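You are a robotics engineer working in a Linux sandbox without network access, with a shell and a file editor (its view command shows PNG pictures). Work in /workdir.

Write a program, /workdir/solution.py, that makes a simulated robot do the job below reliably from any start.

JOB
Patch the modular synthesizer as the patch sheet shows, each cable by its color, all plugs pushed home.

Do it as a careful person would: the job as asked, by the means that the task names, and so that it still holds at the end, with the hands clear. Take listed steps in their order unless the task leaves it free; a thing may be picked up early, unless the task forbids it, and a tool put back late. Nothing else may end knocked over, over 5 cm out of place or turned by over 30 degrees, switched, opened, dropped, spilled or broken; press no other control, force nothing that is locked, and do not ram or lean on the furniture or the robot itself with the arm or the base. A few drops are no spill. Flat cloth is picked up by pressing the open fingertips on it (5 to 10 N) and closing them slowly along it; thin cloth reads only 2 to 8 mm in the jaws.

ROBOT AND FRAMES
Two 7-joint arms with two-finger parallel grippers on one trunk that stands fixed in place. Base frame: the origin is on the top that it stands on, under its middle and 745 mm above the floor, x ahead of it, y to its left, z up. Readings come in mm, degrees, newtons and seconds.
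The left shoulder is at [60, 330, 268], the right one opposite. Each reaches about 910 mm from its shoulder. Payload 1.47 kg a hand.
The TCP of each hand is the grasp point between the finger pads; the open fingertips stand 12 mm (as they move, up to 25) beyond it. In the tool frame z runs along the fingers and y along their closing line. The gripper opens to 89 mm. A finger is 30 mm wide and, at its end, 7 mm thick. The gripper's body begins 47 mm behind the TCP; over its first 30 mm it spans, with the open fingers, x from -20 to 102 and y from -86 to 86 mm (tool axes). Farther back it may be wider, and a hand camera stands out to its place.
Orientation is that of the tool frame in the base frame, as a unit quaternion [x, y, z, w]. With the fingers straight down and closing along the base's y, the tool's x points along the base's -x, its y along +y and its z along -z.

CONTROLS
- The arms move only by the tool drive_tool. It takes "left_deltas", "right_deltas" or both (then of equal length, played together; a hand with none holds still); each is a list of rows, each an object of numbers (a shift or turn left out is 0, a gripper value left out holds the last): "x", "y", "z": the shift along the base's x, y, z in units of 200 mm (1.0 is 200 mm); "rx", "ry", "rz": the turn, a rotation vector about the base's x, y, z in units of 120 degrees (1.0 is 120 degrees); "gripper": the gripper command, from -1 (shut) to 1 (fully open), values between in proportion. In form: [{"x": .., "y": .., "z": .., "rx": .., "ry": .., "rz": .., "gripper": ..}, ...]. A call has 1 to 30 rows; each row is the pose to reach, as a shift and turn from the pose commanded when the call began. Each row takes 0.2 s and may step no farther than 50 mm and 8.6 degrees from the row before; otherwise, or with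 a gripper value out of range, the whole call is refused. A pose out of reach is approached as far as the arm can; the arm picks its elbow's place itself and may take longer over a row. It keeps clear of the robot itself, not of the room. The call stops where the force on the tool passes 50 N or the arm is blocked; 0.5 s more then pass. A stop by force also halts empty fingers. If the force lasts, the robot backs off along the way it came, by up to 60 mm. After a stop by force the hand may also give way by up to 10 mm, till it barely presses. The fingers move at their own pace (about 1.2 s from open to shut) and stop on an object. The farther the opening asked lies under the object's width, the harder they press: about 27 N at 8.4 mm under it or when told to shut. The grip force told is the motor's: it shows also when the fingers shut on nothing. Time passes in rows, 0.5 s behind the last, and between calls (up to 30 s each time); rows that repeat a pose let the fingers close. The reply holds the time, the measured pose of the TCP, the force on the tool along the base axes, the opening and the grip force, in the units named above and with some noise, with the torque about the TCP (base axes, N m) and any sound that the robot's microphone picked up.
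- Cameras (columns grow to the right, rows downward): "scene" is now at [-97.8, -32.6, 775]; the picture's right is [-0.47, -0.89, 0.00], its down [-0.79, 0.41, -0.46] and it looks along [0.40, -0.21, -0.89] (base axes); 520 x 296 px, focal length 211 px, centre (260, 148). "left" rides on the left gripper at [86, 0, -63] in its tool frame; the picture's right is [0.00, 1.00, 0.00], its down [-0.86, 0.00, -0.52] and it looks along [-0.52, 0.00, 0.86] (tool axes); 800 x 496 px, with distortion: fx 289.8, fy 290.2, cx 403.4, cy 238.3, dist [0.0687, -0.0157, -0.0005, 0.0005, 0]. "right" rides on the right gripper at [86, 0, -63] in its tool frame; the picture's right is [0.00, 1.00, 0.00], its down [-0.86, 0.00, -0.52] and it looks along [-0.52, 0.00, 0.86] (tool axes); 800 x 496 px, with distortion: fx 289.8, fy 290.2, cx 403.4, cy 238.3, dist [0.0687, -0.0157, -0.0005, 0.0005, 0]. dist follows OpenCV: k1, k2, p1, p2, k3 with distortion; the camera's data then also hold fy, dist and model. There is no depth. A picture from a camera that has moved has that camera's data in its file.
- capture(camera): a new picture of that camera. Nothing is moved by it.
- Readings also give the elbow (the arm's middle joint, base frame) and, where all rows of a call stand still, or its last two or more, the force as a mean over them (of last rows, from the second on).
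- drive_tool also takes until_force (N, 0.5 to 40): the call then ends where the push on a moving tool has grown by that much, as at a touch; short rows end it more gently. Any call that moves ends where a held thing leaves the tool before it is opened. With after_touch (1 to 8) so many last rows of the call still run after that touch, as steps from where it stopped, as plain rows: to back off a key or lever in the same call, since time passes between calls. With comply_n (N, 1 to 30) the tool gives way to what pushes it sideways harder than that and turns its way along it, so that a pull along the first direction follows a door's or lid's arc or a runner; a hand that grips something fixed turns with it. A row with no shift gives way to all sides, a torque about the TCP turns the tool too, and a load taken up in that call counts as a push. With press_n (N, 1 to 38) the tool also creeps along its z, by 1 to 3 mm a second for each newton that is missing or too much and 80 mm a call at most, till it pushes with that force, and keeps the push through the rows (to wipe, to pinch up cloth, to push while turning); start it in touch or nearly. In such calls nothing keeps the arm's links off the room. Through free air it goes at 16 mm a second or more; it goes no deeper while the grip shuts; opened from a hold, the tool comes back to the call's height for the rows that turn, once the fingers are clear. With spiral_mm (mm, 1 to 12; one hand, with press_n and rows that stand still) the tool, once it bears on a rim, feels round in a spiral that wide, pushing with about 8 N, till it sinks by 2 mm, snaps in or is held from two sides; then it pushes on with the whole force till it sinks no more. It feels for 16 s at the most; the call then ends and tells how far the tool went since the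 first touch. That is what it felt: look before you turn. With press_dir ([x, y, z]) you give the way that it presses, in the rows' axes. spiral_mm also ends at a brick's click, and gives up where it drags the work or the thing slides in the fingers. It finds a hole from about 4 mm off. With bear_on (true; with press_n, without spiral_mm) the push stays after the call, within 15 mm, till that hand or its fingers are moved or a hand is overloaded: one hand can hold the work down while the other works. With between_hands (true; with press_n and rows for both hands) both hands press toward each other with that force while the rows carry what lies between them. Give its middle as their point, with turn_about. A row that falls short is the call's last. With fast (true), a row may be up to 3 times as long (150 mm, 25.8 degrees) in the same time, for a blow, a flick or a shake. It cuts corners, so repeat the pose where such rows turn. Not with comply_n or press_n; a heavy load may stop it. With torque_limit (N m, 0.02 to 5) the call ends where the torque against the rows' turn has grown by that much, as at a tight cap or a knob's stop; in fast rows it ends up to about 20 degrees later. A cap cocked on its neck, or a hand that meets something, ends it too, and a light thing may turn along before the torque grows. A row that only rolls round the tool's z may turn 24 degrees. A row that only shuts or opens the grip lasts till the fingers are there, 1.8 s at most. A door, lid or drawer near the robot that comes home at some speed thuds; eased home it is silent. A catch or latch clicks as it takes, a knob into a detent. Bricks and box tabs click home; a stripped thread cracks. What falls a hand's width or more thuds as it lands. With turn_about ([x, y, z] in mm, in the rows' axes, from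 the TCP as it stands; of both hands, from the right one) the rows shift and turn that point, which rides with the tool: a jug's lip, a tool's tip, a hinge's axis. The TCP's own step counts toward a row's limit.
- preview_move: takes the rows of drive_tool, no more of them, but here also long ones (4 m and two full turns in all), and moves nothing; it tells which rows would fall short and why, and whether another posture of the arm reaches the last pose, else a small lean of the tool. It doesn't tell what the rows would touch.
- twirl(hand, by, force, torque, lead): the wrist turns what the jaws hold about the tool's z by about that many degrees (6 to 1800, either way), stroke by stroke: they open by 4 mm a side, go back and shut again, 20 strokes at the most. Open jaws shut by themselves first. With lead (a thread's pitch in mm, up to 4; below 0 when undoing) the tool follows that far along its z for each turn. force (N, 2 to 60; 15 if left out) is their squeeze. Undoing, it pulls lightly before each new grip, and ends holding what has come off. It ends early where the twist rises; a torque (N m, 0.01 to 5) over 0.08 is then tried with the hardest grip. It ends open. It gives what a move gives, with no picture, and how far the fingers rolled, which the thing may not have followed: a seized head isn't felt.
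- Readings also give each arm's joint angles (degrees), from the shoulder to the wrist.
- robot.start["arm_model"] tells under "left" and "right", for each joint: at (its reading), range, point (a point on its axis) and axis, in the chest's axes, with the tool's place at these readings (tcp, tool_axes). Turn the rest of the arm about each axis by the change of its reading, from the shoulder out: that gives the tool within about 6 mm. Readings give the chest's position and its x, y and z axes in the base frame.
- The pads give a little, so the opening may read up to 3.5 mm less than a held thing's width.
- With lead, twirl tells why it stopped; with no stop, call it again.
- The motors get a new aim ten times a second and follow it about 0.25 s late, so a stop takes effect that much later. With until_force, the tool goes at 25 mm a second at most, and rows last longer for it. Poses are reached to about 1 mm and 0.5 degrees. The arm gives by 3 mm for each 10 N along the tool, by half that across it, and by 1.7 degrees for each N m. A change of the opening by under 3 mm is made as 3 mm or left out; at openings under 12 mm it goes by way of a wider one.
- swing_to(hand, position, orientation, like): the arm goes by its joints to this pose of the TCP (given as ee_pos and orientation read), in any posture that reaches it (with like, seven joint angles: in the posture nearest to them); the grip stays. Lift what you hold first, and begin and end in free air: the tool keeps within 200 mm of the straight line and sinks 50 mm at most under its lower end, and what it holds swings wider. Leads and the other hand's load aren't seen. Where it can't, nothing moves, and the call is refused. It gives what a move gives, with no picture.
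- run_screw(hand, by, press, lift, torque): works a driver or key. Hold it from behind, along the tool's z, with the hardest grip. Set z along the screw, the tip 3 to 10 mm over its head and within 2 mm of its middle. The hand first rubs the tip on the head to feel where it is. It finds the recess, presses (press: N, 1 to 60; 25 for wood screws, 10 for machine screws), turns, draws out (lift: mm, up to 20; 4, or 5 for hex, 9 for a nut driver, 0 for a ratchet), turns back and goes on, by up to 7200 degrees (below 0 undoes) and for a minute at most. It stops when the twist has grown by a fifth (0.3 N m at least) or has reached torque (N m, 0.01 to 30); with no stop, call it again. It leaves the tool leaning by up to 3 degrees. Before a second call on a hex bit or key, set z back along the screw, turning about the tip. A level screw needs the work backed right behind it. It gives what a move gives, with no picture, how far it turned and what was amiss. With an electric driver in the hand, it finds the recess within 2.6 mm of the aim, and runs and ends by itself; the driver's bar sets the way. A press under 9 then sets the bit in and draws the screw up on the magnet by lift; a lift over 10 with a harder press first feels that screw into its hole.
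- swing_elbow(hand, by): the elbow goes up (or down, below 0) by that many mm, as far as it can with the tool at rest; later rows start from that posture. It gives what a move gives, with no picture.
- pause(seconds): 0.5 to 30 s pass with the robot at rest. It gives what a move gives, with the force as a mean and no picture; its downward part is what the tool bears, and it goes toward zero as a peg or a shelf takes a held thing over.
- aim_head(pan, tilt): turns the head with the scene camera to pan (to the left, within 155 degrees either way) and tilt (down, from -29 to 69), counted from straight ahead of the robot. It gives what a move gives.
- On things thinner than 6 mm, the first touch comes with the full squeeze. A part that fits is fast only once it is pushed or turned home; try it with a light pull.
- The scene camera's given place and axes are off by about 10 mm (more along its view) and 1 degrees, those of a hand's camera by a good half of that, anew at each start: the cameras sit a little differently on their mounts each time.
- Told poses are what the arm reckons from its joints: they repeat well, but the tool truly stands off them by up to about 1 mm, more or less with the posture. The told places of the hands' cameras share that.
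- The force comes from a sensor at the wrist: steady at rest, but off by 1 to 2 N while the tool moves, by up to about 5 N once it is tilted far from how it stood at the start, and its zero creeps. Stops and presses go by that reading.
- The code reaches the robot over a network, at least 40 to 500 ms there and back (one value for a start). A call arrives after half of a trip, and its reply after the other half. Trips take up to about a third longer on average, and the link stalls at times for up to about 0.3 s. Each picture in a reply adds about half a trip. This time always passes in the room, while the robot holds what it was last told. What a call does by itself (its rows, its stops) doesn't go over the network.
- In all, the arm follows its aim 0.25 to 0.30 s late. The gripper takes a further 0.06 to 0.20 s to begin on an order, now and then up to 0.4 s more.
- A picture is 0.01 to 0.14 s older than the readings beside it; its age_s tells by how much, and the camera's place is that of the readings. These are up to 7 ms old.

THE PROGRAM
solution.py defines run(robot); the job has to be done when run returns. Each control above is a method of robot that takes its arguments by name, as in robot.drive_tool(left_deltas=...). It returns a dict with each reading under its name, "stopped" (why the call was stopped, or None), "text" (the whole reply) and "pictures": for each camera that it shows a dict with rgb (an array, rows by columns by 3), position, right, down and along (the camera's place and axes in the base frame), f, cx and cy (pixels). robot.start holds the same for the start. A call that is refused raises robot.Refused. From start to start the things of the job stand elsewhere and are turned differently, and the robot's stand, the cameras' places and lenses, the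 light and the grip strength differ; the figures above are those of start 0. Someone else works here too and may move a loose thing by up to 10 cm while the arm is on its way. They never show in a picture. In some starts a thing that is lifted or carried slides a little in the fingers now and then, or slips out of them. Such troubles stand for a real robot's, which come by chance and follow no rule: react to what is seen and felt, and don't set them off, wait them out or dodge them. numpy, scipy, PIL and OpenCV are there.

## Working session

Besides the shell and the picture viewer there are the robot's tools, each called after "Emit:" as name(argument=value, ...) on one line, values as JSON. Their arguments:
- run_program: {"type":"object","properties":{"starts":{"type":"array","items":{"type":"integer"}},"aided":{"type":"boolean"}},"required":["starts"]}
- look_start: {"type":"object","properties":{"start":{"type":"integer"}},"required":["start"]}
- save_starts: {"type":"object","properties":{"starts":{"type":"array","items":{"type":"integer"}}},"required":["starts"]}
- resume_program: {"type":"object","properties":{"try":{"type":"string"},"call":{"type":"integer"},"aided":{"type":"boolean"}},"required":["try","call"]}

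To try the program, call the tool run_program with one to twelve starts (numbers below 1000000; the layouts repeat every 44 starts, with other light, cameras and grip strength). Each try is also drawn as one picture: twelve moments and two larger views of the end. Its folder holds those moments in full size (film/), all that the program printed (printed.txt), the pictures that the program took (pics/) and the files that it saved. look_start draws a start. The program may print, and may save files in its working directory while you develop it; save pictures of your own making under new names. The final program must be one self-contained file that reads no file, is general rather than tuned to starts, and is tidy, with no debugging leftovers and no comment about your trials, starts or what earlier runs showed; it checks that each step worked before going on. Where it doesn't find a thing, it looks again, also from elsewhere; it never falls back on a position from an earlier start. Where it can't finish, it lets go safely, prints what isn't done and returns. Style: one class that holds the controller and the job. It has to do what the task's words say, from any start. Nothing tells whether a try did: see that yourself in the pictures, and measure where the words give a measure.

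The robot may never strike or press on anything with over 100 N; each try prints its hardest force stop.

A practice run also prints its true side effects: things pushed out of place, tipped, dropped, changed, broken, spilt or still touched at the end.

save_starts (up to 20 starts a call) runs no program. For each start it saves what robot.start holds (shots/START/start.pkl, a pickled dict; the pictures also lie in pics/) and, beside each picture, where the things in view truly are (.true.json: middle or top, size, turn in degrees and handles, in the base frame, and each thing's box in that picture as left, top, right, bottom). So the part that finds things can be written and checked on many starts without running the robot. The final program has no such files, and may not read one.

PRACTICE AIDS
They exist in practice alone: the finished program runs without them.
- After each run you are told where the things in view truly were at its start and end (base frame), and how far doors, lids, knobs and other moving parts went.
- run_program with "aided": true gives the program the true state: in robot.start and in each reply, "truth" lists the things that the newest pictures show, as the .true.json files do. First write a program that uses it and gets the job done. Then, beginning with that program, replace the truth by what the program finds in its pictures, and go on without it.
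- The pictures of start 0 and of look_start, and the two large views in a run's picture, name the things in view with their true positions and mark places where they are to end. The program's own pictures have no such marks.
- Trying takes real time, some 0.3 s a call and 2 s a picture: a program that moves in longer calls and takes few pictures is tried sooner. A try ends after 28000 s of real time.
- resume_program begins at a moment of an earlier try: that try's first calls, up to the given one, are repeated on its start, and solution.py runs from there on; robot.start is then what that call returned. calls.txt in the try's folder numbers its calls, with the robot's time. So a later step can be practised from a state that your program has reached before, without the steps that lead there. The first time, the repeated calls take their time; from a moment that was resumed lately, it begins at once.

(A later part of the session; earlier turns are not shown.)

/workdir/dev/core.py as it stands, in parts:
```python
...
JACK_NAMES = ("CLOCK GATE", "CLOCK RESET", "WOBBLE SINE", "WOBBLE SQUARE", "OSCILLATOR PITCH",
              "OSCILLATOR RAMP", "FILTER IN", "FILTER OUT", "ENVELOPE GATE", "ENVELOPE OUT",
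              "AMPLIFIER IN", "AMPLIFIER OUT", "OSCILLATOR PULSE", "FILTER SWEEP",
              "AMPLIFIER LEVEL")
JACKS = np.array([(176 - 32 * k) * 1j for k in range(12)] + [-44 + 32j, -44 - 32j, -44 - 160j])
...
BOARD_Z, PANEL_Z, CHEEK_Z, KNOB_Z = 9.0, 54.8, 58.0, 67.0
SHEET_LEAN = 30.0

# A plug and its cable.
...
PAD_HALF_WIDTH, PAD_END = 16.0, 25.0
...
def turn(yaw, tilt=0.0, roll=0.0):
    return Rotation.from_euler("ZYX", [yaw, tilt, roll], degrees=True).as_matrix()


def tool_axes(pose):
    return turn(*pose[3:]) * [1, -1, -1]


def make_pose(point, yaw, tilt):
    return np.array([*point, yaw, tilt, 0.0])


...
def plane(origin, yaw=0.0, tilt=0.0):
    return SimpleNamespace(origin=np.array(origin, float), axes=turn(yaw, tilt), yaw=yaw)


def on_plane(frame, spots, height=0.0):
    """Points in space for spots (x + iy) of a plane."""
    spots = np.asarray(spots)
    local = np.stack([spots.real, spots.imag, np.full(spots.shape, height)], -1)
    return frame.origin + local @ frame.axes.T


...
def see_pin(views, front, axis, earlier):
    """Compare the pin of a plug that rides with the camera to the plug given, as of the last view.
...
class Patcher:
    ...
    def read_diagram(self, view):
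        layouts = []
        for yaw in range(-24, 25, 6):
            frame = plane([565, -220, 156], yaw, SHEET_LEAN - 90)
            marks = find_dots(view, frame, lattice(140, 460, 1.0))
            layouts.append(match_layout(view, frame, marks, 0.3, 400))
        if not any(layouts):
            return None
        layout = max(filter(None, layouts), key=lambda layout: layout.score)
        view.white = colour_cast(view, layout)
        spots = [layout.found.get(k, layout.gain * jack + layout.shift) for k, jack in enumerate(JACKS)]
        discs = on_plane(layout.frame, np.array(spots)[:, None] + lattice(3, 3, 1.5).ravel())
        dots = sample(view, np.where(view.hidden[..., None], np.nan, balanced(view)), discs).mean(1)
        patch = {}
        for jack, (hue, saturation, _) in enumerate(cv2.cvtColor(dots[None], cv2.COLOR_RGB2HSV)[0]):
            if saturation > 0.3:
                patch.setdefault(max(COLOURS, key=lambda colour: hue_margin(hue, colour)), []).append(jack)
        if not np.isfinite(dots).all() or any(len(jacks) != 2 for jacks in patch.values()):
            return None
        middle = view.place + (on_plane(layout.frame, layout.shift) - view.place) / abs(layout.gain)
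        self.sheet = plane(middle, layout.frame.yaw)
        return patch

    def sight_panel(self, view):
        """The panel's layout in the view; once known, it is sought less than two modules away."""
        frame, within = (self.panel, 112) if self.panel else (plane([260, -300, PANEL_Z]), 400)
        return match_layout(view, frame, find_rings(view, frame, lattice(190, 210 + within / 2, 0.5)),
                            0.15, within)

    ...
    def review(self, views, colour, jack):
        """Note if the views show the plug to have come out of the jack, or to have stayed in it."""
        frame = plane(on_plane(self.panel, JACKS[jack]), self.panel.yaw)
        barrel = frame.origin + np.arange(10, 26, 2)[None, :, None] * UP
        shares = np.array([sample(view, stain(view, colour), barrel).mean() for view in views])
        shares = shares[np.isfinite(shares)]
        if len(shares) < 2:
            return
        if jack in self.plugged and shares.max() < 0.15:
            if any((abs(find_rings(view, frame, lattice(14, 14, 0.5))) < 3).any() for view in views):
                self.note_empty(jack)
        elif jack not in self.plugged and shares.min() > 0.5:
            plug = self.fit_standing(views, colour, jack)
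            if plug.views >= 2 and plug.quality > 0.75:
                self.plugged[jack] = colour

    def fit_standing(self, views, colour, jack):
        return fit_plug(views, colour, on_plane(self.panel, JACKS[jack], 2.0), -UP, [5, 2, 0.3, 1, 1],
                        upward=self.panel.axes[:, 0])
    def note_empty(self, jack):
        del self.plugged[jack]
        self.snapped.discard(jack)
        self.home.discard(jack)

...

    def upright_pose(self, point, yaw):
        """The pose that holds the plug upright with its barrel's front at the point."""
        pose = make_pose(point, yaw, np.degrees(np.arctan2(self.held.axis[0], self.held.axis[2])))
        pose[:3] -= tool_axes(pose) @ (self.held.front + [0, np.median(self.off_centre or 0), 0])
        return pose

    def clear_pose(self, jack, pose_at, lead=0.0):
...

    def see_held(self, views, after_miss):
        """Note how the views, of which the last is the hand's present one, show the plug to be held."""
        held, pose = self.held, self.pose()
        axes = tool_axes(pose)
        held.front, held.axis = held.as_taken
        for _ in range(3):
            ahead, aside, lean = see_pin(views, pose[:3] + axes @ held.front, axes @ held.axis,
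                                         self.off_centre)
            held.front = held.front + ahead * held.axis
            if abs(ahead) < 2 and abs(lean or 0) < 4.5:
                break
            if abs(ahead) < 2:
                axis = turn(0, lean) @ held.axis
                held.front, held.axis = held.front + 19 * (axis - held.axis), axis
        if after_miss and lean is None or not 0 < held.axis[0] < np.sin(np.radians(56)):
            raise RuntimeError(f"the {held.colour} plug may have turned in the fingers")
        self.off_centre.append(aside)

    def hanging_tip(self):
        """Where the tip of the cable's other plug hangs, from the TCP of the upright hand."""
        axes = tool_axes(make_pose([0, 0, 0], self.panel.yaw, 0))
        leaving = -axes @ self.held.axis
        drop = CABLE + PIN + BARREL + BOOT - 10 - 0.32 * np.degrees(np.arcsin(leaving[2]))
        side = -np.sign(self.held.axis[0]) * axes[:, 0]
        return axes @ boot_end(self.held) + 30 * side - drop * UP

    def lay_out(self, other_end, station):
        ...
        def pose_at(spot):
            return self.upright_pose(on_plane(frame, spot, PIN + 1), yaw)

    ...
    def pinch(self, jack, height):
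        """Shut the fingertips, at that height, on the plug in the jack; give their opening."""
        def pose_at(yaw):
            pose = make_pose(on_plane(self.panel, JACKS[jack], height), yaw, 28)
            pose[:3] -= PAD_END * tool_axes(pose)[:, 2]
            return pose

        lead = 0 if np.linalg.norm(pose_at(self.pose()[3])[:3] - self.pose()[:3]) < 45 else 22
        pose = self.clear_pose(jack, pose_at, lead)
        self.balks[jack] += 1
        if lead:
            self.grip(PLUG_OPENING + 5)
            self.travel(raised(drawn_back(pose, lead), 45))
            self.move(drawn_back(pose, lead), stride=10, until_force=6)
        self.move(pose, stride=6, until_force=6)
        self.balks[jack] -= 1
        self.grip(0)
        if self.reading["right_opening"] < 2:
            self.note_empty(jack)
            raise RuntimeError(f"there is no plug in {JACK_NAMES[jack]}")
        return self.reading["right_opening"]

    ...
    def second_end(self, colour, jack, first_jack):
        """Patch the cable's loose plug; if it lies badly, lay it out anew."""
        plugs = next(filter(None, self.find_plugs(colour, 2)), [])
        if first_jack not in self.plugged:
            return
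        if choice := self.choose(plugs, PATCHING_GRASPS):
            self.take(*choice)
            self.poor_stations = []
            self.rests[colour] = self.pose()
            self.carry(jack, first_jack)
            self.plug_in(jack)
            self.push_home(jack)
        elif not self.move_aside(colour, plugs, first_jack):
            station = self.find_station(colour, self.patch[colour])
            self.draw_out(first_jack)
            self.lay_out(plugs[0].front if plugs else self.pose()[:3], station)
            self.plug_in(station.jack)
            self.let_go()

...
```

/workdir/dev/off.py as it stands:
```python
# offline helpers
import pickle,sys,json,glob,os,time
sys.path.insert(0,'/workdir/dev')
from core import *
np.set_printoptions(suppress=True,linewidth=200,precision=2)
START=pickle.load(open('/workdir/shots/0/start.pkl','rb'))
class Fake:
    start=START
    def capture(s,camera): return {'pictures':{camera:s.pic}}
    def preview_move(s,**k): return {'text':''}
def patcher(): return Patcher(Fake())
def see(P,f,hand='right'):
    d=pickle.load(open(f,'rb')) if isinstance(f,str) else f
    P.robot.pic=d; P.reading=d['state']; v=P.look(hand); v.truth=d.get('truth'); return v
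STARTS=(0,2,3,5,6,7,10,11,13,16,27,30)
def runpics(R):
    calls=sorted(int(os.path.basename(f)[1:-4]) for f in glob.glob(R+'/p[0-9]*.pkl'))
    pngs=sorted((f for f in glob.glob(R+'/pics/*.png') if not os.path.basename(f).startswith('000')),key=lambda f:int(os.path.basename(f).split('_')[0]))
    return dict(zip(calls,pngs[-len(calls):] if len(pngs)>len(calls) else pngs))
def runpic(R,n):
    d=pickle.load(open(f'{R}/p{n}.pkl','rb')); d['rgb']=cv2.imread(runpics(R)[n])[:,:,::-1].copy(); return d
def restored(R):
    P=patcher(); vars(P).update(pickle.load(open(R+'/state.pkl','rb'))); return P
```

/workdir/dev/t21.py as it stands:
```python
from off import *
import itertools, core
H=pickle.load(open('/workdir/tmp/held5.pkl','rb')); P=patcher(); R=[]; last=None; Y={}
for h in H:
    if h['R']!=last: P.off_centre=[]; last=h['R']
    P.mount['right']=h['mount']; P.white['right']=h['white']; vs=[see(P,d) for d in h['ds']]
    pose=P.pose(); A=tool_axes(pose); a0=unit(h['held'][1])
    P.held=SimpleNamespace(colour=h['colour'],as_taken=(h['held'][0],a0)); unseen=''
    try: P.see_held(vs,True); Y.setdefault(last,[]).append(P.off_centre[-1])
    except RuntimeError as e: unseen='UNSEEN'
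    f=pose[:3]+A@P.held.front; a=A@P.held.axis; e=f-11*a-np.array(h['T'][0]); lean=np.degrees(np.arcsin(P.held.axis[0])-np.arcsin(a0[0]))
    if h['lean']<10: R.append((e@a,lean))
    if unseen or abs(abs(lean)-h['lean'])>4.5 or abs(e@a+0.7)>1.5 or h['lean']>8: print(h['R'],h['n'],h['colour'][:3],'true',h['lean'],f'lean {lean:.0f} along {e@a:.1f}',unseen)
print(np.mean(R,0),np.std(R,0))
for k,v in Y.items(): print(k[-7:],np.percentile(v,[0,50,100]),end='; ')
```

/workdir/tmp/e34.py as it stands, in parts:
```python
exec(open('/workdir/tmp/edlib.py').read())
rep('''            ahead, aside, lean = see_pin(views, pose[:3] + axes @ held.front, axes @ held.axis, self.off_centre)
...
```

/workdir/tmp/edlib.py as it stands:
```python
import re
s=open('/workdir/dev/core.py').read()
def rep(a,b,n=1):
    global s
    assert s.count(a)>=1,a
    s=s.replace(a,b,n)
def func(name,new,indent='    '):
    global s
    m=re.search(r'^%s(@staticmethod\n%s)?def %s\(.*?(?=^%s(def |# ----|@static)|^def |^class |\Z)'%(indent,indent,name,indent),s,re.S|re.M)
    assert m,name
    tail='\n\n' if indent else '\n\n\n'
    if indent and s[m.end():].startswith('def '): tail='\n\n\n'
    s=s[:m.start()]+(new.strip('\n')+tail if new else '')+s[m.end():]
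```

View /workdir/tmp/m.png

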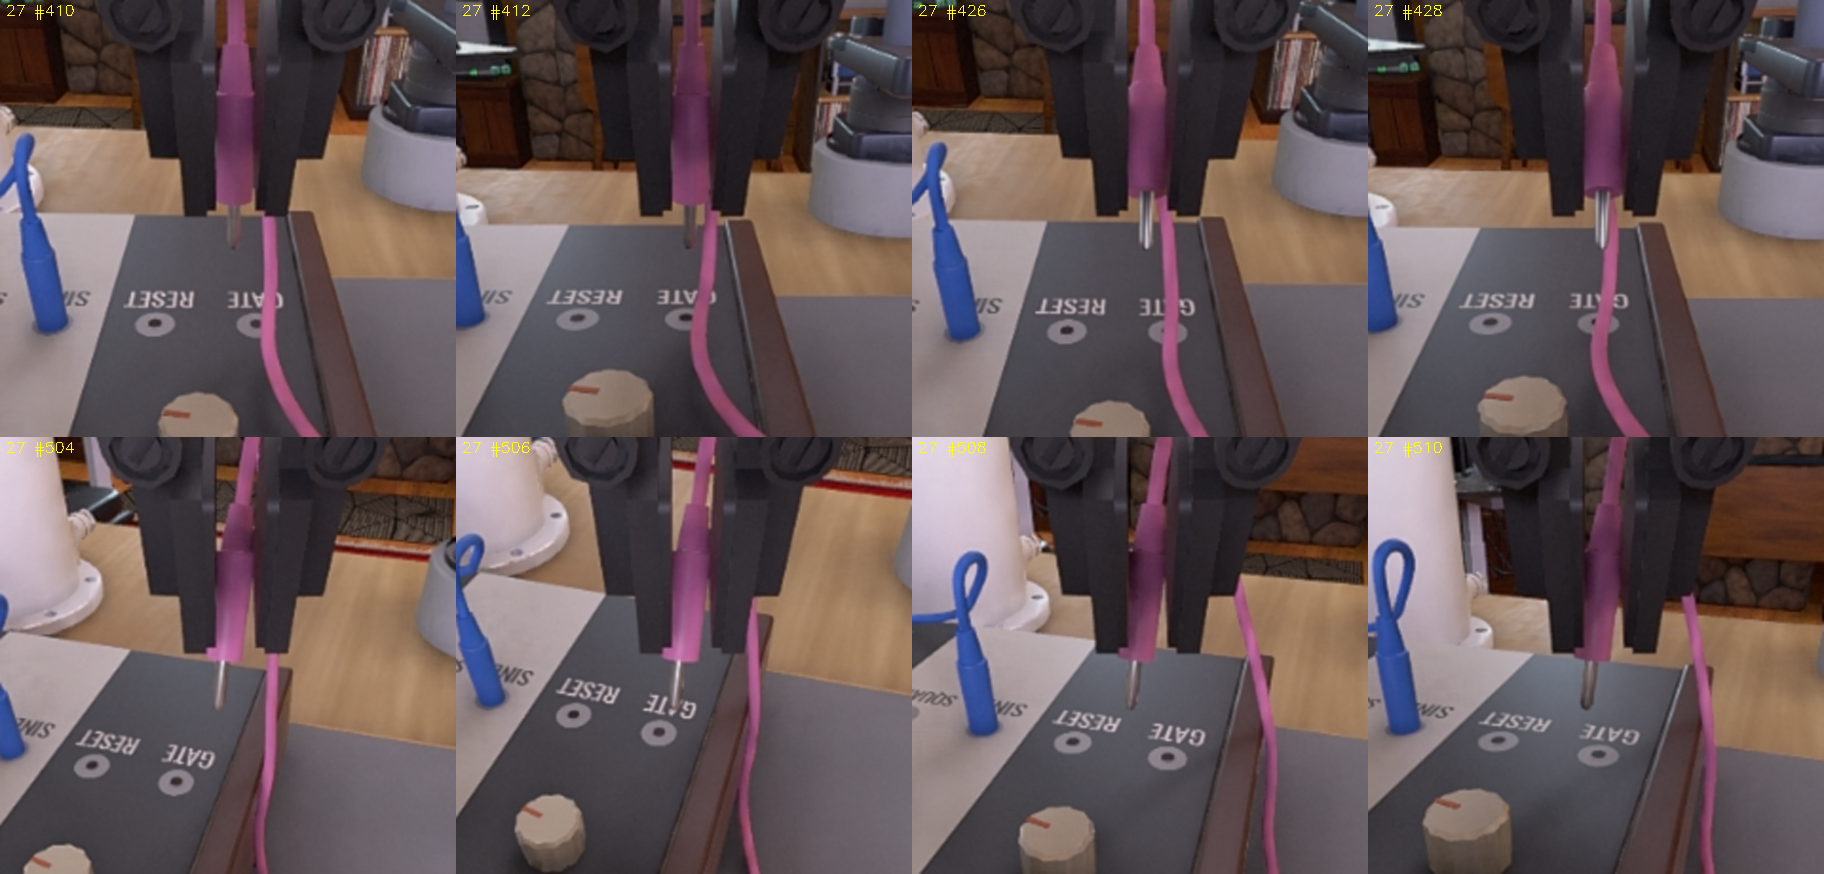

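```bash
cd /workdir && cat > tmp/e35.py <<'EOF'
exec(open('/workdir/tmp/edlib.py').read())
func('see_held','''
    def see_held(self, views, after_miss):
        """Note how the views, of which the last is the hand's present one, show the plug to be held.

        A lean counts only if the plug, once turned by it, agrees with the views.
        """
        def seen(front, axis):
            for _ in range(2):
                ahead, aside, lean = see_pin(views, pose[:3] + axes @ front, axes @ axis, self.off_centre)
                front = front + ahead * axis
            return front, aside, lean

        held, pose = self.held, self.pose()
        axes = tool_axes(pose)
        front, aside, lean = seen(*held.as_taken)
        held.front, held.axis = front, held.as_taken[1]
        if lean is not None and abs(lean) > 4.5:
            axis = turn(0, lean) @ held.axis
            front, _, lean = seen(front + 19 * (axis - held.axis), axis)
            if lean is not None and abs(lean) < 6:
                held.front, held.axis = front, axis
        unsure = lean is None or abs(lean) >= 6
        if (after_miss and unsure) or not 0 < held.axis[0] < np.sin(np.radians(56)):
            raise RuntimeError(f"the {held.colour} plug may have turned in the fingers")
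        self.off_centre.append(aside)
''')
rep('''        pose[:3] -= tool_axes(pose) @ (self.held.front + [0, np.median(self.off_centre or 0), 0])
        return pose
''','''        return self.bringing(self.held.front, pose)
''')
rep('''    def upright_pose(self, point, yaw):''','''    def bringing(self, point, pose):
        """The pose that brings a point between the pads to the given pose's place, as the camera sees it."""
        shift = tool_axes(pose) @ (point + np.array([0, np.median(self.off_centre or 0), 0]))
        return pose - [*shift, 0, 0, 0]

    def upright_pose(self, point, yaw):''')
rep('''            pose = make_pose(on_plane(self.panel, JACKS[jack], height), yaw, 28)
            pose[:3] -= PAD_END * tool_axes(pose)[:, 2]
            return pose
''','''            return self.bringing([0, 0, PAD_END], make_pose(on_plane(self.panel, JACKS[jack], height), yaw, 28))
''')
rep('''            return self.bringing([0, 0, PAD_END], make_pose(on_plane(self.panel, JACKS[jack], height), yaw, 28))
''','''            return self.bringing([0, 0, PAD_END], make_pose(point, yaw, 28))
''')
rep('''        lead = 0 if np.linalg.norm(pose_at(self.pose()[3])''','''        point = on_plane(self.panel, JACKS[jack], height)
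        lead = 0 if np.linalg.norm(pose_at(self.pose()[3])''')
rep('''        pose = make_pose(point, yaw, np.degrees(np.arctan2(self.held.axis[0], self.held.axis[2])))
        return self.bringing(self.held.front, pose)
''','''        tilt = np.degrees(np.arctan2(self.held.axis[0], self.held.axis[2]))
        return self.bringing(self.held.front, make_pose(point, yaw, tilt))
''')
open('/workdir/dev/core.py','w').write(s)
EOF
python3 tmp/e35.py; awk 'length>110{print FILENAME":"NR": "length}' dev/core.py; cd dev; python3 t13.py; python3 t21.py | cut -c1-300
```

```text
311
018_start6 107 blu true 20 lean 0 along -1.8 UNSEEN
018_start6 119 blu true 21 lean -21 along -0.0 
018_start6 260 blu true 1 lean 0 along -0.4 UNSEEN
020_start11 349 yel true 36 lean 0 along -3.3 UNSEEN
020_start11 363 yel true 37 lean 0 along -2.9 UNSEEN
020_start11 377 yel true 43 lean 0 along -4.1 UNSEEN
020_start13 350 yel true 1 lean 0 along 0.9 
021_start21 435 pin true 1 lean 0 along -0.9 UNSEEN
024_start24 434 pin true 0 lean 0 along -1.3 UNSEEN
024_start27 291 yel true 1 lean 0 along 0.8 
024_start27 428 pin true 37 lean 16 along -1.7 
024_start27 444 pin true 58 lean -10 along -0.2 
024_start27 459 pin true 58 lean 0 along -1.7 
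024_start27 510 pin true 2 lean 0 along 0.3 UNSEEN
[-0.68  0.32] [0.58 1.35]
_start1 [-0.25  0.12  1.  ]; _start4 [-1.38 -0.94 -0.5 ]; _start6 [-2.38 -1.81  0.12]; _start7 [-2.88 -1.25 -0.88]; start10 [1.12 1.62 2.25]; start11 [-2.38 -1.38 -0.88]; start13 [-2.   -1.38 -0.75]; start15 [0.88 1.25 1.88]; start16 [-1.88 -1.31 -0.75]; start17 [1.38 2.   2.12]; start18 [-1.88 -1.1
```

```bash
cd /workdir && cat > tmp/e36.py <<'EOF'
exec(open('/workdir/tmp/edlib.py').read())
rep('''        """The pose that brings a point between the pads to the given pose's place, as the camera sees it."""
''','''        """The pose shifted so that a point between the pads, not the TCP, comes to its place.

        The middle between the pads is taken to be where the camera has shown the held pins.
        """
''')
rep('''        """Note if the views show the plug to have come out of the jack, or to have stayed in it."""
''','''        """End the step if the views show the plug to have come out of the jack, or to have stayed in it."""
''')
rep('''                self.note_empty(jack)
        elif jack not in self.plugged and shares.min() > 0.5:''','''                self.note_empty(jack)
                raise RuntimeError(f"the {colour} plug has come out of {JACK_NAMES[jack]}")
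        elif jack not in self.plugged and shares.min() > 0.5:''')
rep('''                self.plugged[jack] = colour

    def fit_standing''','''                self.plugged[jack] = colour
                raise RuntimeError(f"a {colour} plug has stayed in {JACK_NAMES[jack]}")

    def fit_standing''')
rep('''        if first_jack not in self.plugged:
            return
''','')
rep('''            self.note_empty(jack)
            raise RuntimeError(f"there is no plug in''','''            self.note_empty(jack)
            self.vain_pushes[jack] += 1
            raise RuntimeError(f"there is no plug in''')
rep('''SHEET_LEAN = 30.0
''','''
# The middles of the areas in which the sheet and the panel are sought, and how far the sheet leans back.
SHEET_AREA, PANEL_AREA, SHEET_LEAN = (565, -220, 156), (260, -300, PANEL_Z), 30.0
''')
rep('plane([565, -220, 156], yaw','plane(SHEET_AREA, yaw')
rep('plane([260, -300, PANEL_Z])','plane(PANEL_AREA)')
open('/workdir/dev/core.py','w').write(s)
EOF
python3 tmp/e36.py; awk 'length>110{print FILENAME":"NR": "length}' dev/core.py; sed -n '/def first_end/,$p' dev/core.py; grep -n "def " dev/core.py | wc -l
```

```text
    def first_end(self, colour):
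        """Take either plug, lay the other one out, and set the first into its jack."""
        station = self.find_station(colour, self.patch[colour])
        for plugs in self.find_plugs(colour, 6):
            choice = self.choose(plugs, PATCHING_GRASPS) or self.choose(plugs, CARRYING_GRASPS)
            if choice:
                break
        else:
            raise RuntimeError(f"no {colour} plug can be taken")
        plug, grasp = choice
        self.take(plug, grasp)
        self.lay_out(next((other.front for other in plugs if other is not plug), plug.front), station)
        if grasp in PATCHING_GRASPS:
            self.plug_in(station.jack)
            self.let_go()
        else:
            self.put_down()

    def second_end(self, colour, jack, first_jack):
        """Patch the cable's loose plug; if it lies badly, lay it out anew."""
        plugs = next(filter(None, self.find_plugs(colour, 2)), [])
        if choice := self.choose(plugs, PATCHING_GRASPS):
            self.take(*choice)
            self.poor_stations = []
            self.rests[colour] = self.pose()
            self.carry(jack, first_jack)
            self.plug_in(jack)
            self.push_home(jack)
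        elif not self.move_aside(colour, plugs, first_jack):
            station = self.find_station(colour, self.patch[colour])
            self.draw_out(first_jack)
            self.lay_out(plugs[0].front if plugs else self.pose()[:3], station)
            self.plug_in(station.jack)
            self.let_go()

    def move_aside(self, colour, plugs, jack):
        """Carry the loose plug of a cable that is in the jack to a station; tell whether it went."""
        station = self.find_station(colour, [jack])
        goals = {grasp: self.grasp_pose(self.lying(station), grasp) for grasp in CARRYING_GRASPS}
        choice = self.choose(plugs, [grasp for grasp, goal in goals.items() if goal is not None])
        if choice:
            self.take(*choice)
            self.note_laid(station)
            self.travel(raised(goals[choice[1]], 25), until_force=7)
            self.put_down()
        return bool(choice)

    def advance(self, colour):
        """Take the next step with the cable."""
        first, second = sorted(self.patch[colour],
                               key=lambda jack: (jack not in self.plugged, jack not in self.home))
        if first not in self.plugged:
            self.first_end(colour)
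        elif second not in self.plugged:
            self.second_end(colour, second, first)
        else:
            if self.vain_pushes[second] >= 2:
                self.vain_pushes[second] = 0
                self.draw_out(second)
                self.plug_in(second)
            self.push_home(second)

    def attempt(self, step, *arguments):
        """Take the step; if it goes wrong, say so and free the hand. Tell whether it went well."""
        try:
            step(*arguments)
            return True
        except (RuntimeError, self.robot.Refused) as trouble:
            print(f"Setback: {trouble}.")
        for remedy in (self.release, self.rise):
            try:
                remedy()
            except (RuntimeError, self.robot.Refused) as trouble:
                print(f"Setback: {trouble}.")
        return False

    def release(self):
        """Lay a held plug down, if it can be done where that cable's loose end last had room."""
        held, self.held = self.held, None
        if held is not None and 3 < self.reading["right_opening"] < 11.5:
            if held.colour in self.rests:
                with suppress(RuntimeError):
                    self.travel(self.rests.pop(held.colour), until_force=7, tolerance=15)
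            self.put_down()
        self.grip(PLUG_OPENING)

    def rise(self):
        pose = self.pose()
        self.move(make_pose([*pose[:2], max(pose[2], TRAVEL_Z)], *pose[3:5]), tolerance=50)

    def is_done(self, colour):
        return self.home.issuperset(self.patch[colour])

    def run(self):
        if not all(any(self.attempt(step) for _ in range(3)) for step in (self.read_sheet, self.calibrate)):
            print("Not done: no cable is patched.")
            return
        # From the panel's middle outward, and a front jack before plugs stand behind it.
        order = sorted(self.patch, key=lambda colour: min(abs(jack.imag) + jack.real / 2
                                                          for jack in JACKS[self.patch[colour]]))
        for _ in range(2):
            for colour, _ in product(order, range(10)):
                if not self.is_done(colour):
                    self.attempt(self.advance, colour)
            self.attempt(self.overview)
            if all(map(self.is_done, order)):
                print("All cables are patched and pushed home.")
                return
        for colour in order:
            for jack in set(self.patch[colour]) - self.home:
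                print(f"Not done: the {colour} cable isn't home in {JACK_NAMES[jack]}.")


def run(robot):
    Patcher(robot).run()
128
```

```bash
cd /workdir && cp dev/core.py dev/core_v11.py && wc -l dev/core.py dev/log.py && sed -n 1,420p dev/core.py
```

```text
 1403 dev/core.py
   78 dev/log.py
 1481 total
"""Patch a modular synthesizer as its patch sheet shows.

The left hand's camera reads the sheet; the right hand does the rest. It takes a plug
with the fingers leaning far over, so that the plug can be stood upright, lifts the cable
till it hangs free, and lays the other plug down where that one can be taken in turn.
Both pins are first set lightly into their jacks, so that the first can be drawn out
again if the second is out of reach; then each plug is pushed home by its boot.

Lengths are in mm, angles in degrees. A hand's pose is (x, y, z, yaw, tilt, roll): yaw
is the bearing of its camera side, and tilt leans the wrist toward that side. A plug is
given by the middle of its barrel's front face and by its axis toward the tip.
"""
from collections import Counter, namedtuple
from contextlib import suppress
from itertools import product
from types import SimpleNamespace

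import cv2
import numpy as np
from scipy.ndimage import gaussian_filter
from scipy.optimize import least_squares
from scipy.spatial.transform import Rotation

UP = np.array([0.0, 0.0, 1.0])

# The panel, from the middle of its long row of jacks: x toward the knobs, y to the left.
JACK_NAMES = ("CLOCK GATE", "CLOCK RESET", "WOBBLE SINE", "WOBBLE SQUARE", "OSCILLATOR PITCH",
              "OSCILLATOR RAMP", "FILTER IN", "FILTER OUT", "ENVELOPE GATE", "ENVELOPE OUT",
              "AMPLIFIER IN", "AMPLIFIER OUT", "OSCILLATOR PULSE", "FILTER SWEEP",
              "AMPLIFIER LEVEL")
JACKS = np.array([(176 - 32 * k) * 1j for k in range(12)] + [-44 + 32j, -44 - 32j, -44 - 160j])
KNOBS = 52 + 1j * np.arange(-160, 161, 64)
CASE_FRONT, CASE_BACK, CASE_SIDE, PANEL_SIDE = -80, 95, 204, 192
BOARD_FRONT, BOARD_BACK, BOARD_RIGHT, BOARD_LEFT = -102, 167, -367, 433
BOARD_Z, PANEL_Z, CHEEK_Z, KNOB_Z = 9.0, 54.8, 58.0, 67.0

# The middles of the areas in which the sheet and the panel are sought, and how far the sheet leans back.
SHEET_AREA, PANEL_AREA, SHEET_LEAN = (565, -220, 156), (260, -300, PANEL_Z), 30.0

# A plug and its cable.
PIN, BARREL, BOOT, RADIUS = 14.0, 26.0, 10.0, 5.0
PIN_RADIUS, CABLE = 1.75, 340.0
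UNSEATED, FIRM_PUSH = 5.0, 41.0
# Per colour: lowest and highest hue, and the saturation at which it counts half.
COLOURS = {"red": (-17, 8, 0.42), "yellow": (42, 78, 0.5), "green": (105, 175, 0.35),
           "blue": (203, 238, 0.48), "pink": (-108, -17, 0.28)}

# The hand.
FULL_OPENING, PLUG_OPENING = 88.7, 19.0
PAD_HALF_WIDTH, PAD_END = 16.0, 25.0
WRIST_BACK, WRIST_ASIDE, WRIST_NEAREST = 247.0, 76.0, 150.0
TRAVEL_Z, HANG_Z = 185.0, 505.0

# A grasp: the angle between the fingers and the plug, the TCP's way behind the barrel's
# front, by how much the closing jaws turn the plug, whether the camera is on the cable's
# side, and how far above the plug's underside the fingertips may come to rest.
Grasp = namedtuple("Grasp", "lean back skew flip spare", defaults=(0, False, 3.0))
PATCHING_GRASPS = ([Grasp(30, 30), Grasp(40, 29)]
                   + [Grasp(*how, skew) for how in ((30, 30), (40, 29)) for skew in (16, -16)]
                   + [Grasp(48, 26, skew) for skew in (0, 16, -16)])
CARRYING_GRASPS = [Grasp(lean, 14, 0, flip, spare) for lean, spare in ((90, 3), (70, 3), (110, 3), (90, 4))
                   for flip in (False, True)]


def unit(vector):
    return vector / np.linalg.norm(vector, axis=-1, keepdims=True)


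def wrap(angle):
    return (angle + 180) % 360 - 180


def bearing(vector):
    return np.degrees(np.arctan2(vector[1], vector[0]))


def turn(yaw, tilt=0.0, roll=0.0):
    return Rotation.from_euler("ZYX", [yaw, tilt, roll], degrees=True).as_matrix()


def tool_axes(pose):
    return turn(*pose[3:]) * [1, -1, -1]


def make_pose(point, yaw, tilt):
    return np.array([*point, yaw, tilt, 0.0])


def raised(pose, by):
    return pose + [0, 0, by, 0, 0, 0]


def drawn_back(pose, by):
    """The pose shifted level toward its camera's side."""
    return pose + [*(by * turn(pose[3])[:, 0]), 0, 0, 0]


def plane(origin, yaw=0.0, tilt=0.0):
    return SimpleNamespace(origin=np.array(origin, float), axes=turn(yaw, tilt), yaw=yaw)


def on_plane(frame, spots, height=0.0):
    """Points in space for spots (x + iy) of a plane."""
    spots = np.asarray(spots)
    local = np.stack([spots.real, spots.imag, np.full(spots.shape, height)], -1)
    return frame.origin + local @ frame.axes.T


def in_plane(frame, points):
    local = (points - frame.origin) @ frame.axes
    return local[..., 0] + 1j * local[..., 1]


def lattice(half_x, half_y, step):
    return (np.arange(-half_x, half_x + step / 2, step)[:, None]
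            + 1j * np.arange(-half_y, half_y + step / 2, step))


def barrel_middle(plug):
    return plug.front - BARREL / 2 * plug.axis


def boot_end(plug):
    return plug.front - (BARREL + BOOT) * plug.axis


def pitch(plug):
    return np.degrees(np.arcsin(-plug.axis[2]))


def swung(plug, yaw, tilt=0.0):
    """The plug turned about the middle of its barrel."""
    axis = turn(bearing(plug.axis) + yaw, pitch(plug) + tilt)[:, 0]
    return SimpleNamespace(**{**vars(plug), "front": barrel_middle(plug) + BARREL / 2 * axis, "axis": axis})


def reversed_ends(plug):
    """The front and axis of a plug that fills the same place the other way round."""
    return plug.front - 30 * plug.axis, -plug.axis


def underside(plug):
    """The height of the plug's lowest point."""
    return min(plug.front[2] + min(0, -BARREL * plug.axis[2]) - RADIUS * np.hypot(*plug.axis[:2]),
               plug.front[2] + PIN * plug.axis[2] - PIN_RADIUS)


def pad_reach(angle):
    """How far the pads reach from the TCP in a direction at that angle to the fingers."""
    return PAD_END * abs(np.cos(np.radians(angle))) + PAD_HALF_WIDTH * abs(np.sin(np.radians(angle)))


def drawn_round(way, side, floor):
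    """How a plug ends up whose cable is laid out on that floor, that way and then to that side.

    Gives the shift from where its tip was set down to its barrel's middle, and its cable's way.
    """
    along, aside, twist = (11, 4, 8) if floor == PANEL_Z else (17, 25, 26)
    return way * (along + 1j * aside * side), way * np.exp(1j * np.radians(twist * side))


def hand_shell(opening):
    """Points on the outside of the gripper and its camera, in the tool frame."""
    inner = opening / 2
    boxes = [(-16, 16, inner, inner + 7, -15, PAD_END), (-10, 10, inner, inner + 12, -15, 10),
             (-8, 8, inner, inner + 20, -25, -15), (-8, 8, inner, inner + 36, -35, -26),
             (-8, 8, inner, inner + 53, -60, -37), (-18, 30, 0, 52, -110, -50),
             (-38, 38, 0, 45, -200, -140), (-58, -18, 0, 15, -130, -85),
             (74, 96, 0, 20, -105, -71), (96, 112, 0, 20, -105, -88)]
    half = np.concatenate([
        np.stack(np.meshgrid(*[np.linspace(low, high, 2 + int((high - low) // 9))
                               for low, high in np.reshape(box, (3, 2))]), -1).reshape(-1, 3)
        for box in boxes])
    return np.concatenate([half, half * [1, -1, 1]])


def project(view, points):
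    local = (points - view.place) @ view.axes
    depth = np.maximum(local[..., 2], 1e-3)
    x, y = local[..., 0] / depth, local[..., 1] / depth
    k1, k2, p1, p2, k3 = view.dist
    r = np.minimum(x * x + y * y, 3.0)
    gain = 1 + r * (k1 + r * (k2 + r * k3))
    xy = np.clip(x * y, -2, 2)
    bent = np.stack([x * gain + 2 * p1 * xy + p2 * (r + 2 * np.minimum(x * x, r)),
                     y * gain + 2 * p2 * xy + p1 * (r + 2 * np.minimum(y * y, r))], -1)
    return np.clip(bent * view.focal + view.centre, -9999, 9999)


def sample(view, image, points):
    """The image's values at a 2-D array of points; NaN where they aren't in view."""
    return cv2.remap(image, project(view, points).astype(np.float32), None, cv2.INTER_LINEAR,
                     borderMode=cv2.BORDER_CONSTANT, borderValue=(np.nan,) * 3)


def balanced(view):
    """The picture without its colour cast."""
    return cv2.GaussianBlur(view.rgb / view.white.astype(np.float32), (0, 0), 0.6)


def hue_margin(hue, colour):
    """How far the hue lies within the colour's range."""
    low, high, _ = COLOURS[colour]
    return (high - low) / 2 - abs(wrap(hue - (low + high) / 2))


def stain(view, colour):
    """How much each pixel is of that colour (0 to 1); NaN behind the fingers."""
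    if colour not in view.stains:
        hue, saturation, value = cv2.split(cv2.cvtColor(balanced(view), cv2.COLOR_RGB2HSV))
        glare = np.clip((view.rgb.max(2) - 238) / 14, 0, 1)
        share = (np.clip(0.5 + (hue_margin(hue, colour) + 9 * glare) / 4, 0, 1)
                 * np.clip(0.5 + (saturation - COLOURS[colour][2] * (1 - 0.28 * glare)) / 0.3, 0, 1)
                 * np.clip((saturation * value - 8) / 10, 0, 1))
        strength = share * saturation * value
        share *= np.clip(2.2 * strength / (cv2.dilate(strength, np.ones((5, 5))) + 1e-3) - 0.55, 0, 1)
        view.stains[colour] = np.where(view.hidden, np.nan, share).astype(np.float32)
    return view.stains[colour]


def vividness(view, but=None):
    """Where the view shows any strong colour but the one given; NaN behind the fingers."""
    image = balanced(view)
    vivid = np.ptp(image, axis=2) / (image.max(2) + 30) > 0.27
    if but:
        vivid &= cv2.dilate(np.nan_to_num(stain(view, but)), np.ones((5, 5))) < 0.3
    return np.where(view.hidden, np.nan, vivid).astype(np.float32)


def peaks(score, spots, floor, apart):
    """The spots of the score's local maxima, between the lattice's points."""
    def between(before, here, after):
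        return (before - after) / (2 * (before - 2 * here + after) - 1e-9)

    top = (score == cv2.dilate(score, np.ones((apart, apart)))) & (score > floor)
    step = (spots[1, 0] - spots[0, 0]).real
    return np.array([spots[i, j] + step * (between(*score[i - 1:i + 2, j])
                                           + 1j * between(*score[i, j - 1:j + 2]))
                     for i, j in np.argwhere(top[1:-1, 1:-1]) + 1], complex)


def find_rings(view, frame, spots):
    """Empty jacks: flat rings with a dark hole."""
    step = (spots[1, 0] - spots[0, 0]).real
    radius = abs(lattice(8.0, 8.0, step))
    inside = (radius < 8.3).astype(np.float32)
    blur = np.clip(0.8 * np.linalg.norm(frame.origin - view.place) / view.focal[0], 0.35, 0.8)
    shapes = [inside] + [cv2.GaussianBlur((radius < r) * 1.0, (0, 0), blur / step) * inside
                         for r in (6.0, 2.1)]
    basis, upper = np.linalg.qr(np.reshape(shapes, (3, -1)).T)
    basis = (basis * np.sign(np.diag(upper))).T.reshape(3, *radius.shape).astype(np.float32)
    image = np.nan_to_num(sample(view, view.rgb.mean(2), on_plane(frame, spots)) - 100)
    level, ring, hole = (cv2.filter2D(image, -1, kernel) for kernel in basis)
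    spread = abs(cv2.filter2D(image * image, -1, inside) - level ** 2) + 4 * inside.sum()
    explained = (ring ** 2 + hole ** 2) / spread * (hole < -0.1 * abs(ring))
    return peaks(explained, spots, 0.6, len(radius) // 2)


def find_dots(view, frame, spots):
    """The coloured dots of the sheet's diagram."""
    radius = abs(lattice(13.0, 13.0, (spots[1, 0] - spots[0, 0]).real))
    disc, around = radius < 6, (radius > 10) & (radius < 13)
    saturation = np.ptp(view.rgb, axis=2) / (view.rgb.max(2) + 20)
    image = np.nan_to_num(sample(view, saturation, on_plane(frame, spots)))
    score = cv2.filter2D(image, -1, (disc / disc.sum() - around / around.sum()).astype(np.float32))
    return peaks(score, spots, 0.13, len(radius))


def match_layout(view, frame, marks, slack, within):
    """Lay the panel's pattern of jacks and stripes over marks seen in a plane.

    Its scale may be off by the slack, and its middle lies within that way of the origin.
    The layout is `gain * JACKS + shift`; `found` maps jacks to their marks.
    """
    first, second = np.triu_indices(len(marks), 1)
    one, other = np.nonzero(abs(JACKS[:, None] - JACKS) > 60)
    gain = (marks[first] - marks[second])[:, None] / (JACKS[one] - JACKS[other])
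    shift = marks[first][:, None] - gain * JACKS[one]
    likely = (abs(np.log(abs(gain))) < slack) & (abs(np.angle(gain)) < 0.6) & (abs(shift) < within)
    gain, shift = gain[likely][:20000, None], shift[likely][:20000, None]
    if not len(gain):
        return None
    gaps = abs((gain * JACKS + shift)[..., None] - marks)
    hits = np.clip(1.5 - gaps.min(2) / 4, 0, 1).sum(1)
    seams = (np.arange(-60, 80, 20)[:, None] + 1j * np.arange(128, -129, -64)).ravel()
    shade = np.log(view.rgb.mean(2) + 10)
    left, right = (sample(view, shade, on_plane(frame, gain * (seams + side) + shift))
                   for side in (7j, -7j))
    contrast = (right - left) * np.tile([2, -2, 2, -2, 2], 7)
    stripes = np.nan_to_num(np.clip(contrast, -1, 1)).mean(1)
    best = (hits + 8 * stripes).argmax()
    found = {k: marks[gap.argmin()] for k, gap in enumerate(gaps[best]) if gap.min() < 5}
    if len(found) < 4 or stripes[best] < 0.3:
        return None
    gain, shift = np.polyfit(JACKS[list(found)], list(found.values()), 1)
    return SimpleNamespace(gain=gain, shift=shift, found=found, frame=frame,
                           score=hits[best] + 8 * stripes[best])


def colour_cast(view, layout):
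    """The colour of the light modules, which stands for white."""
    spots = lattice(12, 24, 4).ravel() + 26 + 1j * np.array([[96], [-32], [-160]])
    points = on_plane(layout.frame, layout.gain * spots + layout.shift)
    colours = sample(view, view.rgb, points).reshape(-1, 3)
    colours = colours[np.isfinite(colours).all(1)] + 1
    return np.median(colours / colours.mean(1, keepdims=True), 0)


def outline_gap(view, pixels, front, axis, with_cable):
    """How far the pixels lie outside the plug's outline."""
    across = unit(np.cross(axis, front - view.place))
    angles = np.linspace(0, 2 * np.pi, 12, endpoint=False)[:, None]
    ring = np.cos(angles) * across + np.sin(angles) * np.cross(axis, across)
    parts = [((0, RADIUS), (BARREL, RADIUS)), ((BARREL, 4.0), (BARREL + BOOT, 2.7))]
    if with_cable:
        parts.append(((BARREL + BOOT, 2.0), (BARREL + BOOT + 12, 2.0)))
    gaps = []
    for part in parts:
        corners = project(view, np.concatenate([front - back * axis + r * ring for back, r in part]))
        hull = corners[cv2.convexHull(corners.astype(np.float32), returnPoints=False)[:, 0]]
        edges = np.roll(hull, -1, 0) - hull
        normals = edges[:, ::-1] * [1, -1] / (np.linalg.norm(edges, axis=1, keepdims=True) + 1e-9)
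        gaps.append((pixels @ normals.T - (hull * normals).sum(1)).max(1))
    return np.min(gaps, 0)


def plug_window(view, colour, front, axis, margin):
    """The visible pixels on and round a plug, their stain, and the plug's visible share."""
    ends = project(view, np.array([front, front - (BARREL + BOOT) * axis]))
    scale = view.focal[0] / np.linalg.norm(front - view.place)
    reach = min((RADIUS + margin) * scale * 1.6, 80)
    image = stain(view, colour)
    if (ends < 0).any() or (ends >= image.shape[::-1]).any():
        return None
    low = np.maximum(ends.min(0) - reach, 0).astype(int)
    high = np.minimum(ends.max(0) + reach, image.shape[::-1]).astype(int)
    pixels = np.stack(np.meshgrid(*map(np.arange, low, high)), -1).reshape(-1, 2)
    values = image[pixels[:, 1], pixels[:, 0]]
    gap = outline_gap(view, pixels, front, axis, False)
    behind = (pixels - ends[1]) @ unit(ends[1] - ends[0] + 1e-6) > 0
    keep = (gap < margin * scale) & np.isfinite(values) & ~(behind & (gap > 0))
    if keep[gap < 0].sum() < max(0.7 * (gap < 0).sum(), 20):
        return None
    return SimpleNamespace(view=view, pixels=pixels[keep], values=values[keep], gap=gap[keep])


def fit_plug(views, colour, front, axis, sigma, upward=UP):
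    """Fit the plug's outline to its colour in the views.

    `sigma` tells how far it may be off: along, aside, upward, and its axis aside and upward.
    """
    aside = unit(np.cross(upward, axis))
    basis = np.array([axis, aside, np.cross(axis, aside)])

    def posed(change):
        return front + change[:3] @ basis, unit(axis + np.radians(change[3:]) @ basis[1:])

    def misfit(change, windows, softness):
        gaps = [outline_gap(w.view, w.pixels, *posed(change), True) for w in windows]
        return np.concatenate([0.3 * (0.5 - 0.5 * np.tanh(gap / softness) - w.values)
                               for gap, w in zip(gaps, windows)] + [change / sigma])

    def windows_at(change, margin):
        return [w for view in views if (w := plug_window(view, colour, *posed(change), margin))]

    change = np.zeros(5)
    for margin, softness in ((9, 2.5), (4, 1.2)):
        change = change + least_squares(
            lambda step, *args: misfit(change + step - 1, *args), np.ones(5), diff_step=0.02,
            args=(windows_at(change, margin), softness), max_nfev=12, xtol=3e-3).x - 1
    parts = [(w.values[w.gap < -0.7], w.values[w.gap > 1]) for w in windows_at(change, 3.5)]
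    qualities = [(inside.mean() - outside.mean()) / max(np.percentile(inside, 85), 0.6)
                 for inside, outside in parts if inside.size and outside.size]
    front, axis = posed(change)
    return SimpleNamespace(colour=colour, front=front, axis=axis, views=len(qualities),
                           quality=np.mean(qualities) if qualities else 0.0)


def settle(views, plug):
    """The plug as lying flat on what is under it, if the views agree with that."""
    flat = swung(plug, 0, -pitch(plug))
    floor = PANEL_Z if flat.front[2] > 40 else BOARD_Z if flat.front[2] > 9.5 else 0
    if abs(pitch(plug)) > 14 or abs(flat.front[2] - RADIUS - floor) > 4:
        return plug
    flat.front[2] = floor + RADIUS
    flat = fit_plug(views, plug.colour, flat.front, flat.axis, [6, 6, 0.03, 10, 0.1])
    return flat if flat.quality > plug.quality - 0.04 else plug


def see_pin(views, front, axis, earlier):
    """Compare the pin of a plug that rides with the camera to the plug given, as of the last view.

    Its outline stays in place while the background changes. Gives how far it lies ahead and to
    the picture's right, and how far its tip leans toward the camera, which shows in its length;
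    that is None if the tip isn't made out. Sideways it is sought near where earlier pins lay.
    """
    def edges(order):
        slopes = gaussian_filter(np.log(strips + 15), (0, 3, 2.5, 0), order)
        return np.minimum(np.linalg.norm(slopes, axis=3), 0.1)

    along, across = np.arange(-12, 30, 0.125), np.arange(-6, 6.1, 0.125)
    sight = unit(front - views[-1].place)
    slant = sight @ axis / np.linalg.norm(np.cross(sight, axis))
    points = front + along[:, None, None] * axis + np.outer(across, unit(np.cross(sight, axis)))
    strips = np.nan_to_num([sample(views[-1], view.rgb / view.white, points) for view in views])
    chroma = np.ptp(strips, axis=3) / (strips.max(3) + 8)
    ends, flanks = edges((0, 1, 0, 0)), edges((0, 0, 1, 0))
    shaft = (np.sqrt(np.roll(flanks, 13, 2) * np.roll(flanks, -13, 2)) * (chroma < 0.55)).mean(0)
    likely = np.exp(-((across - np.median(earlier)) / 3) ** 2) if earlier else 1
    k = np.argmax(shaft[(along > 5) & (along < 12)].mean(0) * likely * (abs(across) < 2.9))
    fading = gaussian_filter(np.median(chroma[..., k - 5:k + 6].mean(2), 0), 4, order=1)
    ahead = along[np.argmin(fading * (abs(along - RADIUS * slant) < 9))] - RADIUS * slant
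    cap = ends[..., k - 4:k + 5].mean(2) - 0.7 * np.minimum(ends[..., k - 24], ends[..., k + 24])
    cap *= (cap > 0) & (gaussian_filter((chroma[..., k] > 0.55) * 1.0, (0, 6)) < 0.05)
    ending = np.correlate(shaft[:, k], np.repeat([0, 1, 0, -1, 0], [8, 22, 14, 22, 15]) / 22, "same")
    leans = np.degrees((along - ahead - PIN - 0.1) / (RADIUS + PIN * slant + 2.3))
    score = (cap.mean(0) + ending) * (abs(leans) < 25)
    return ahead, across[k], leans[score.argmax()] if score.max() > 0.04 else None
```

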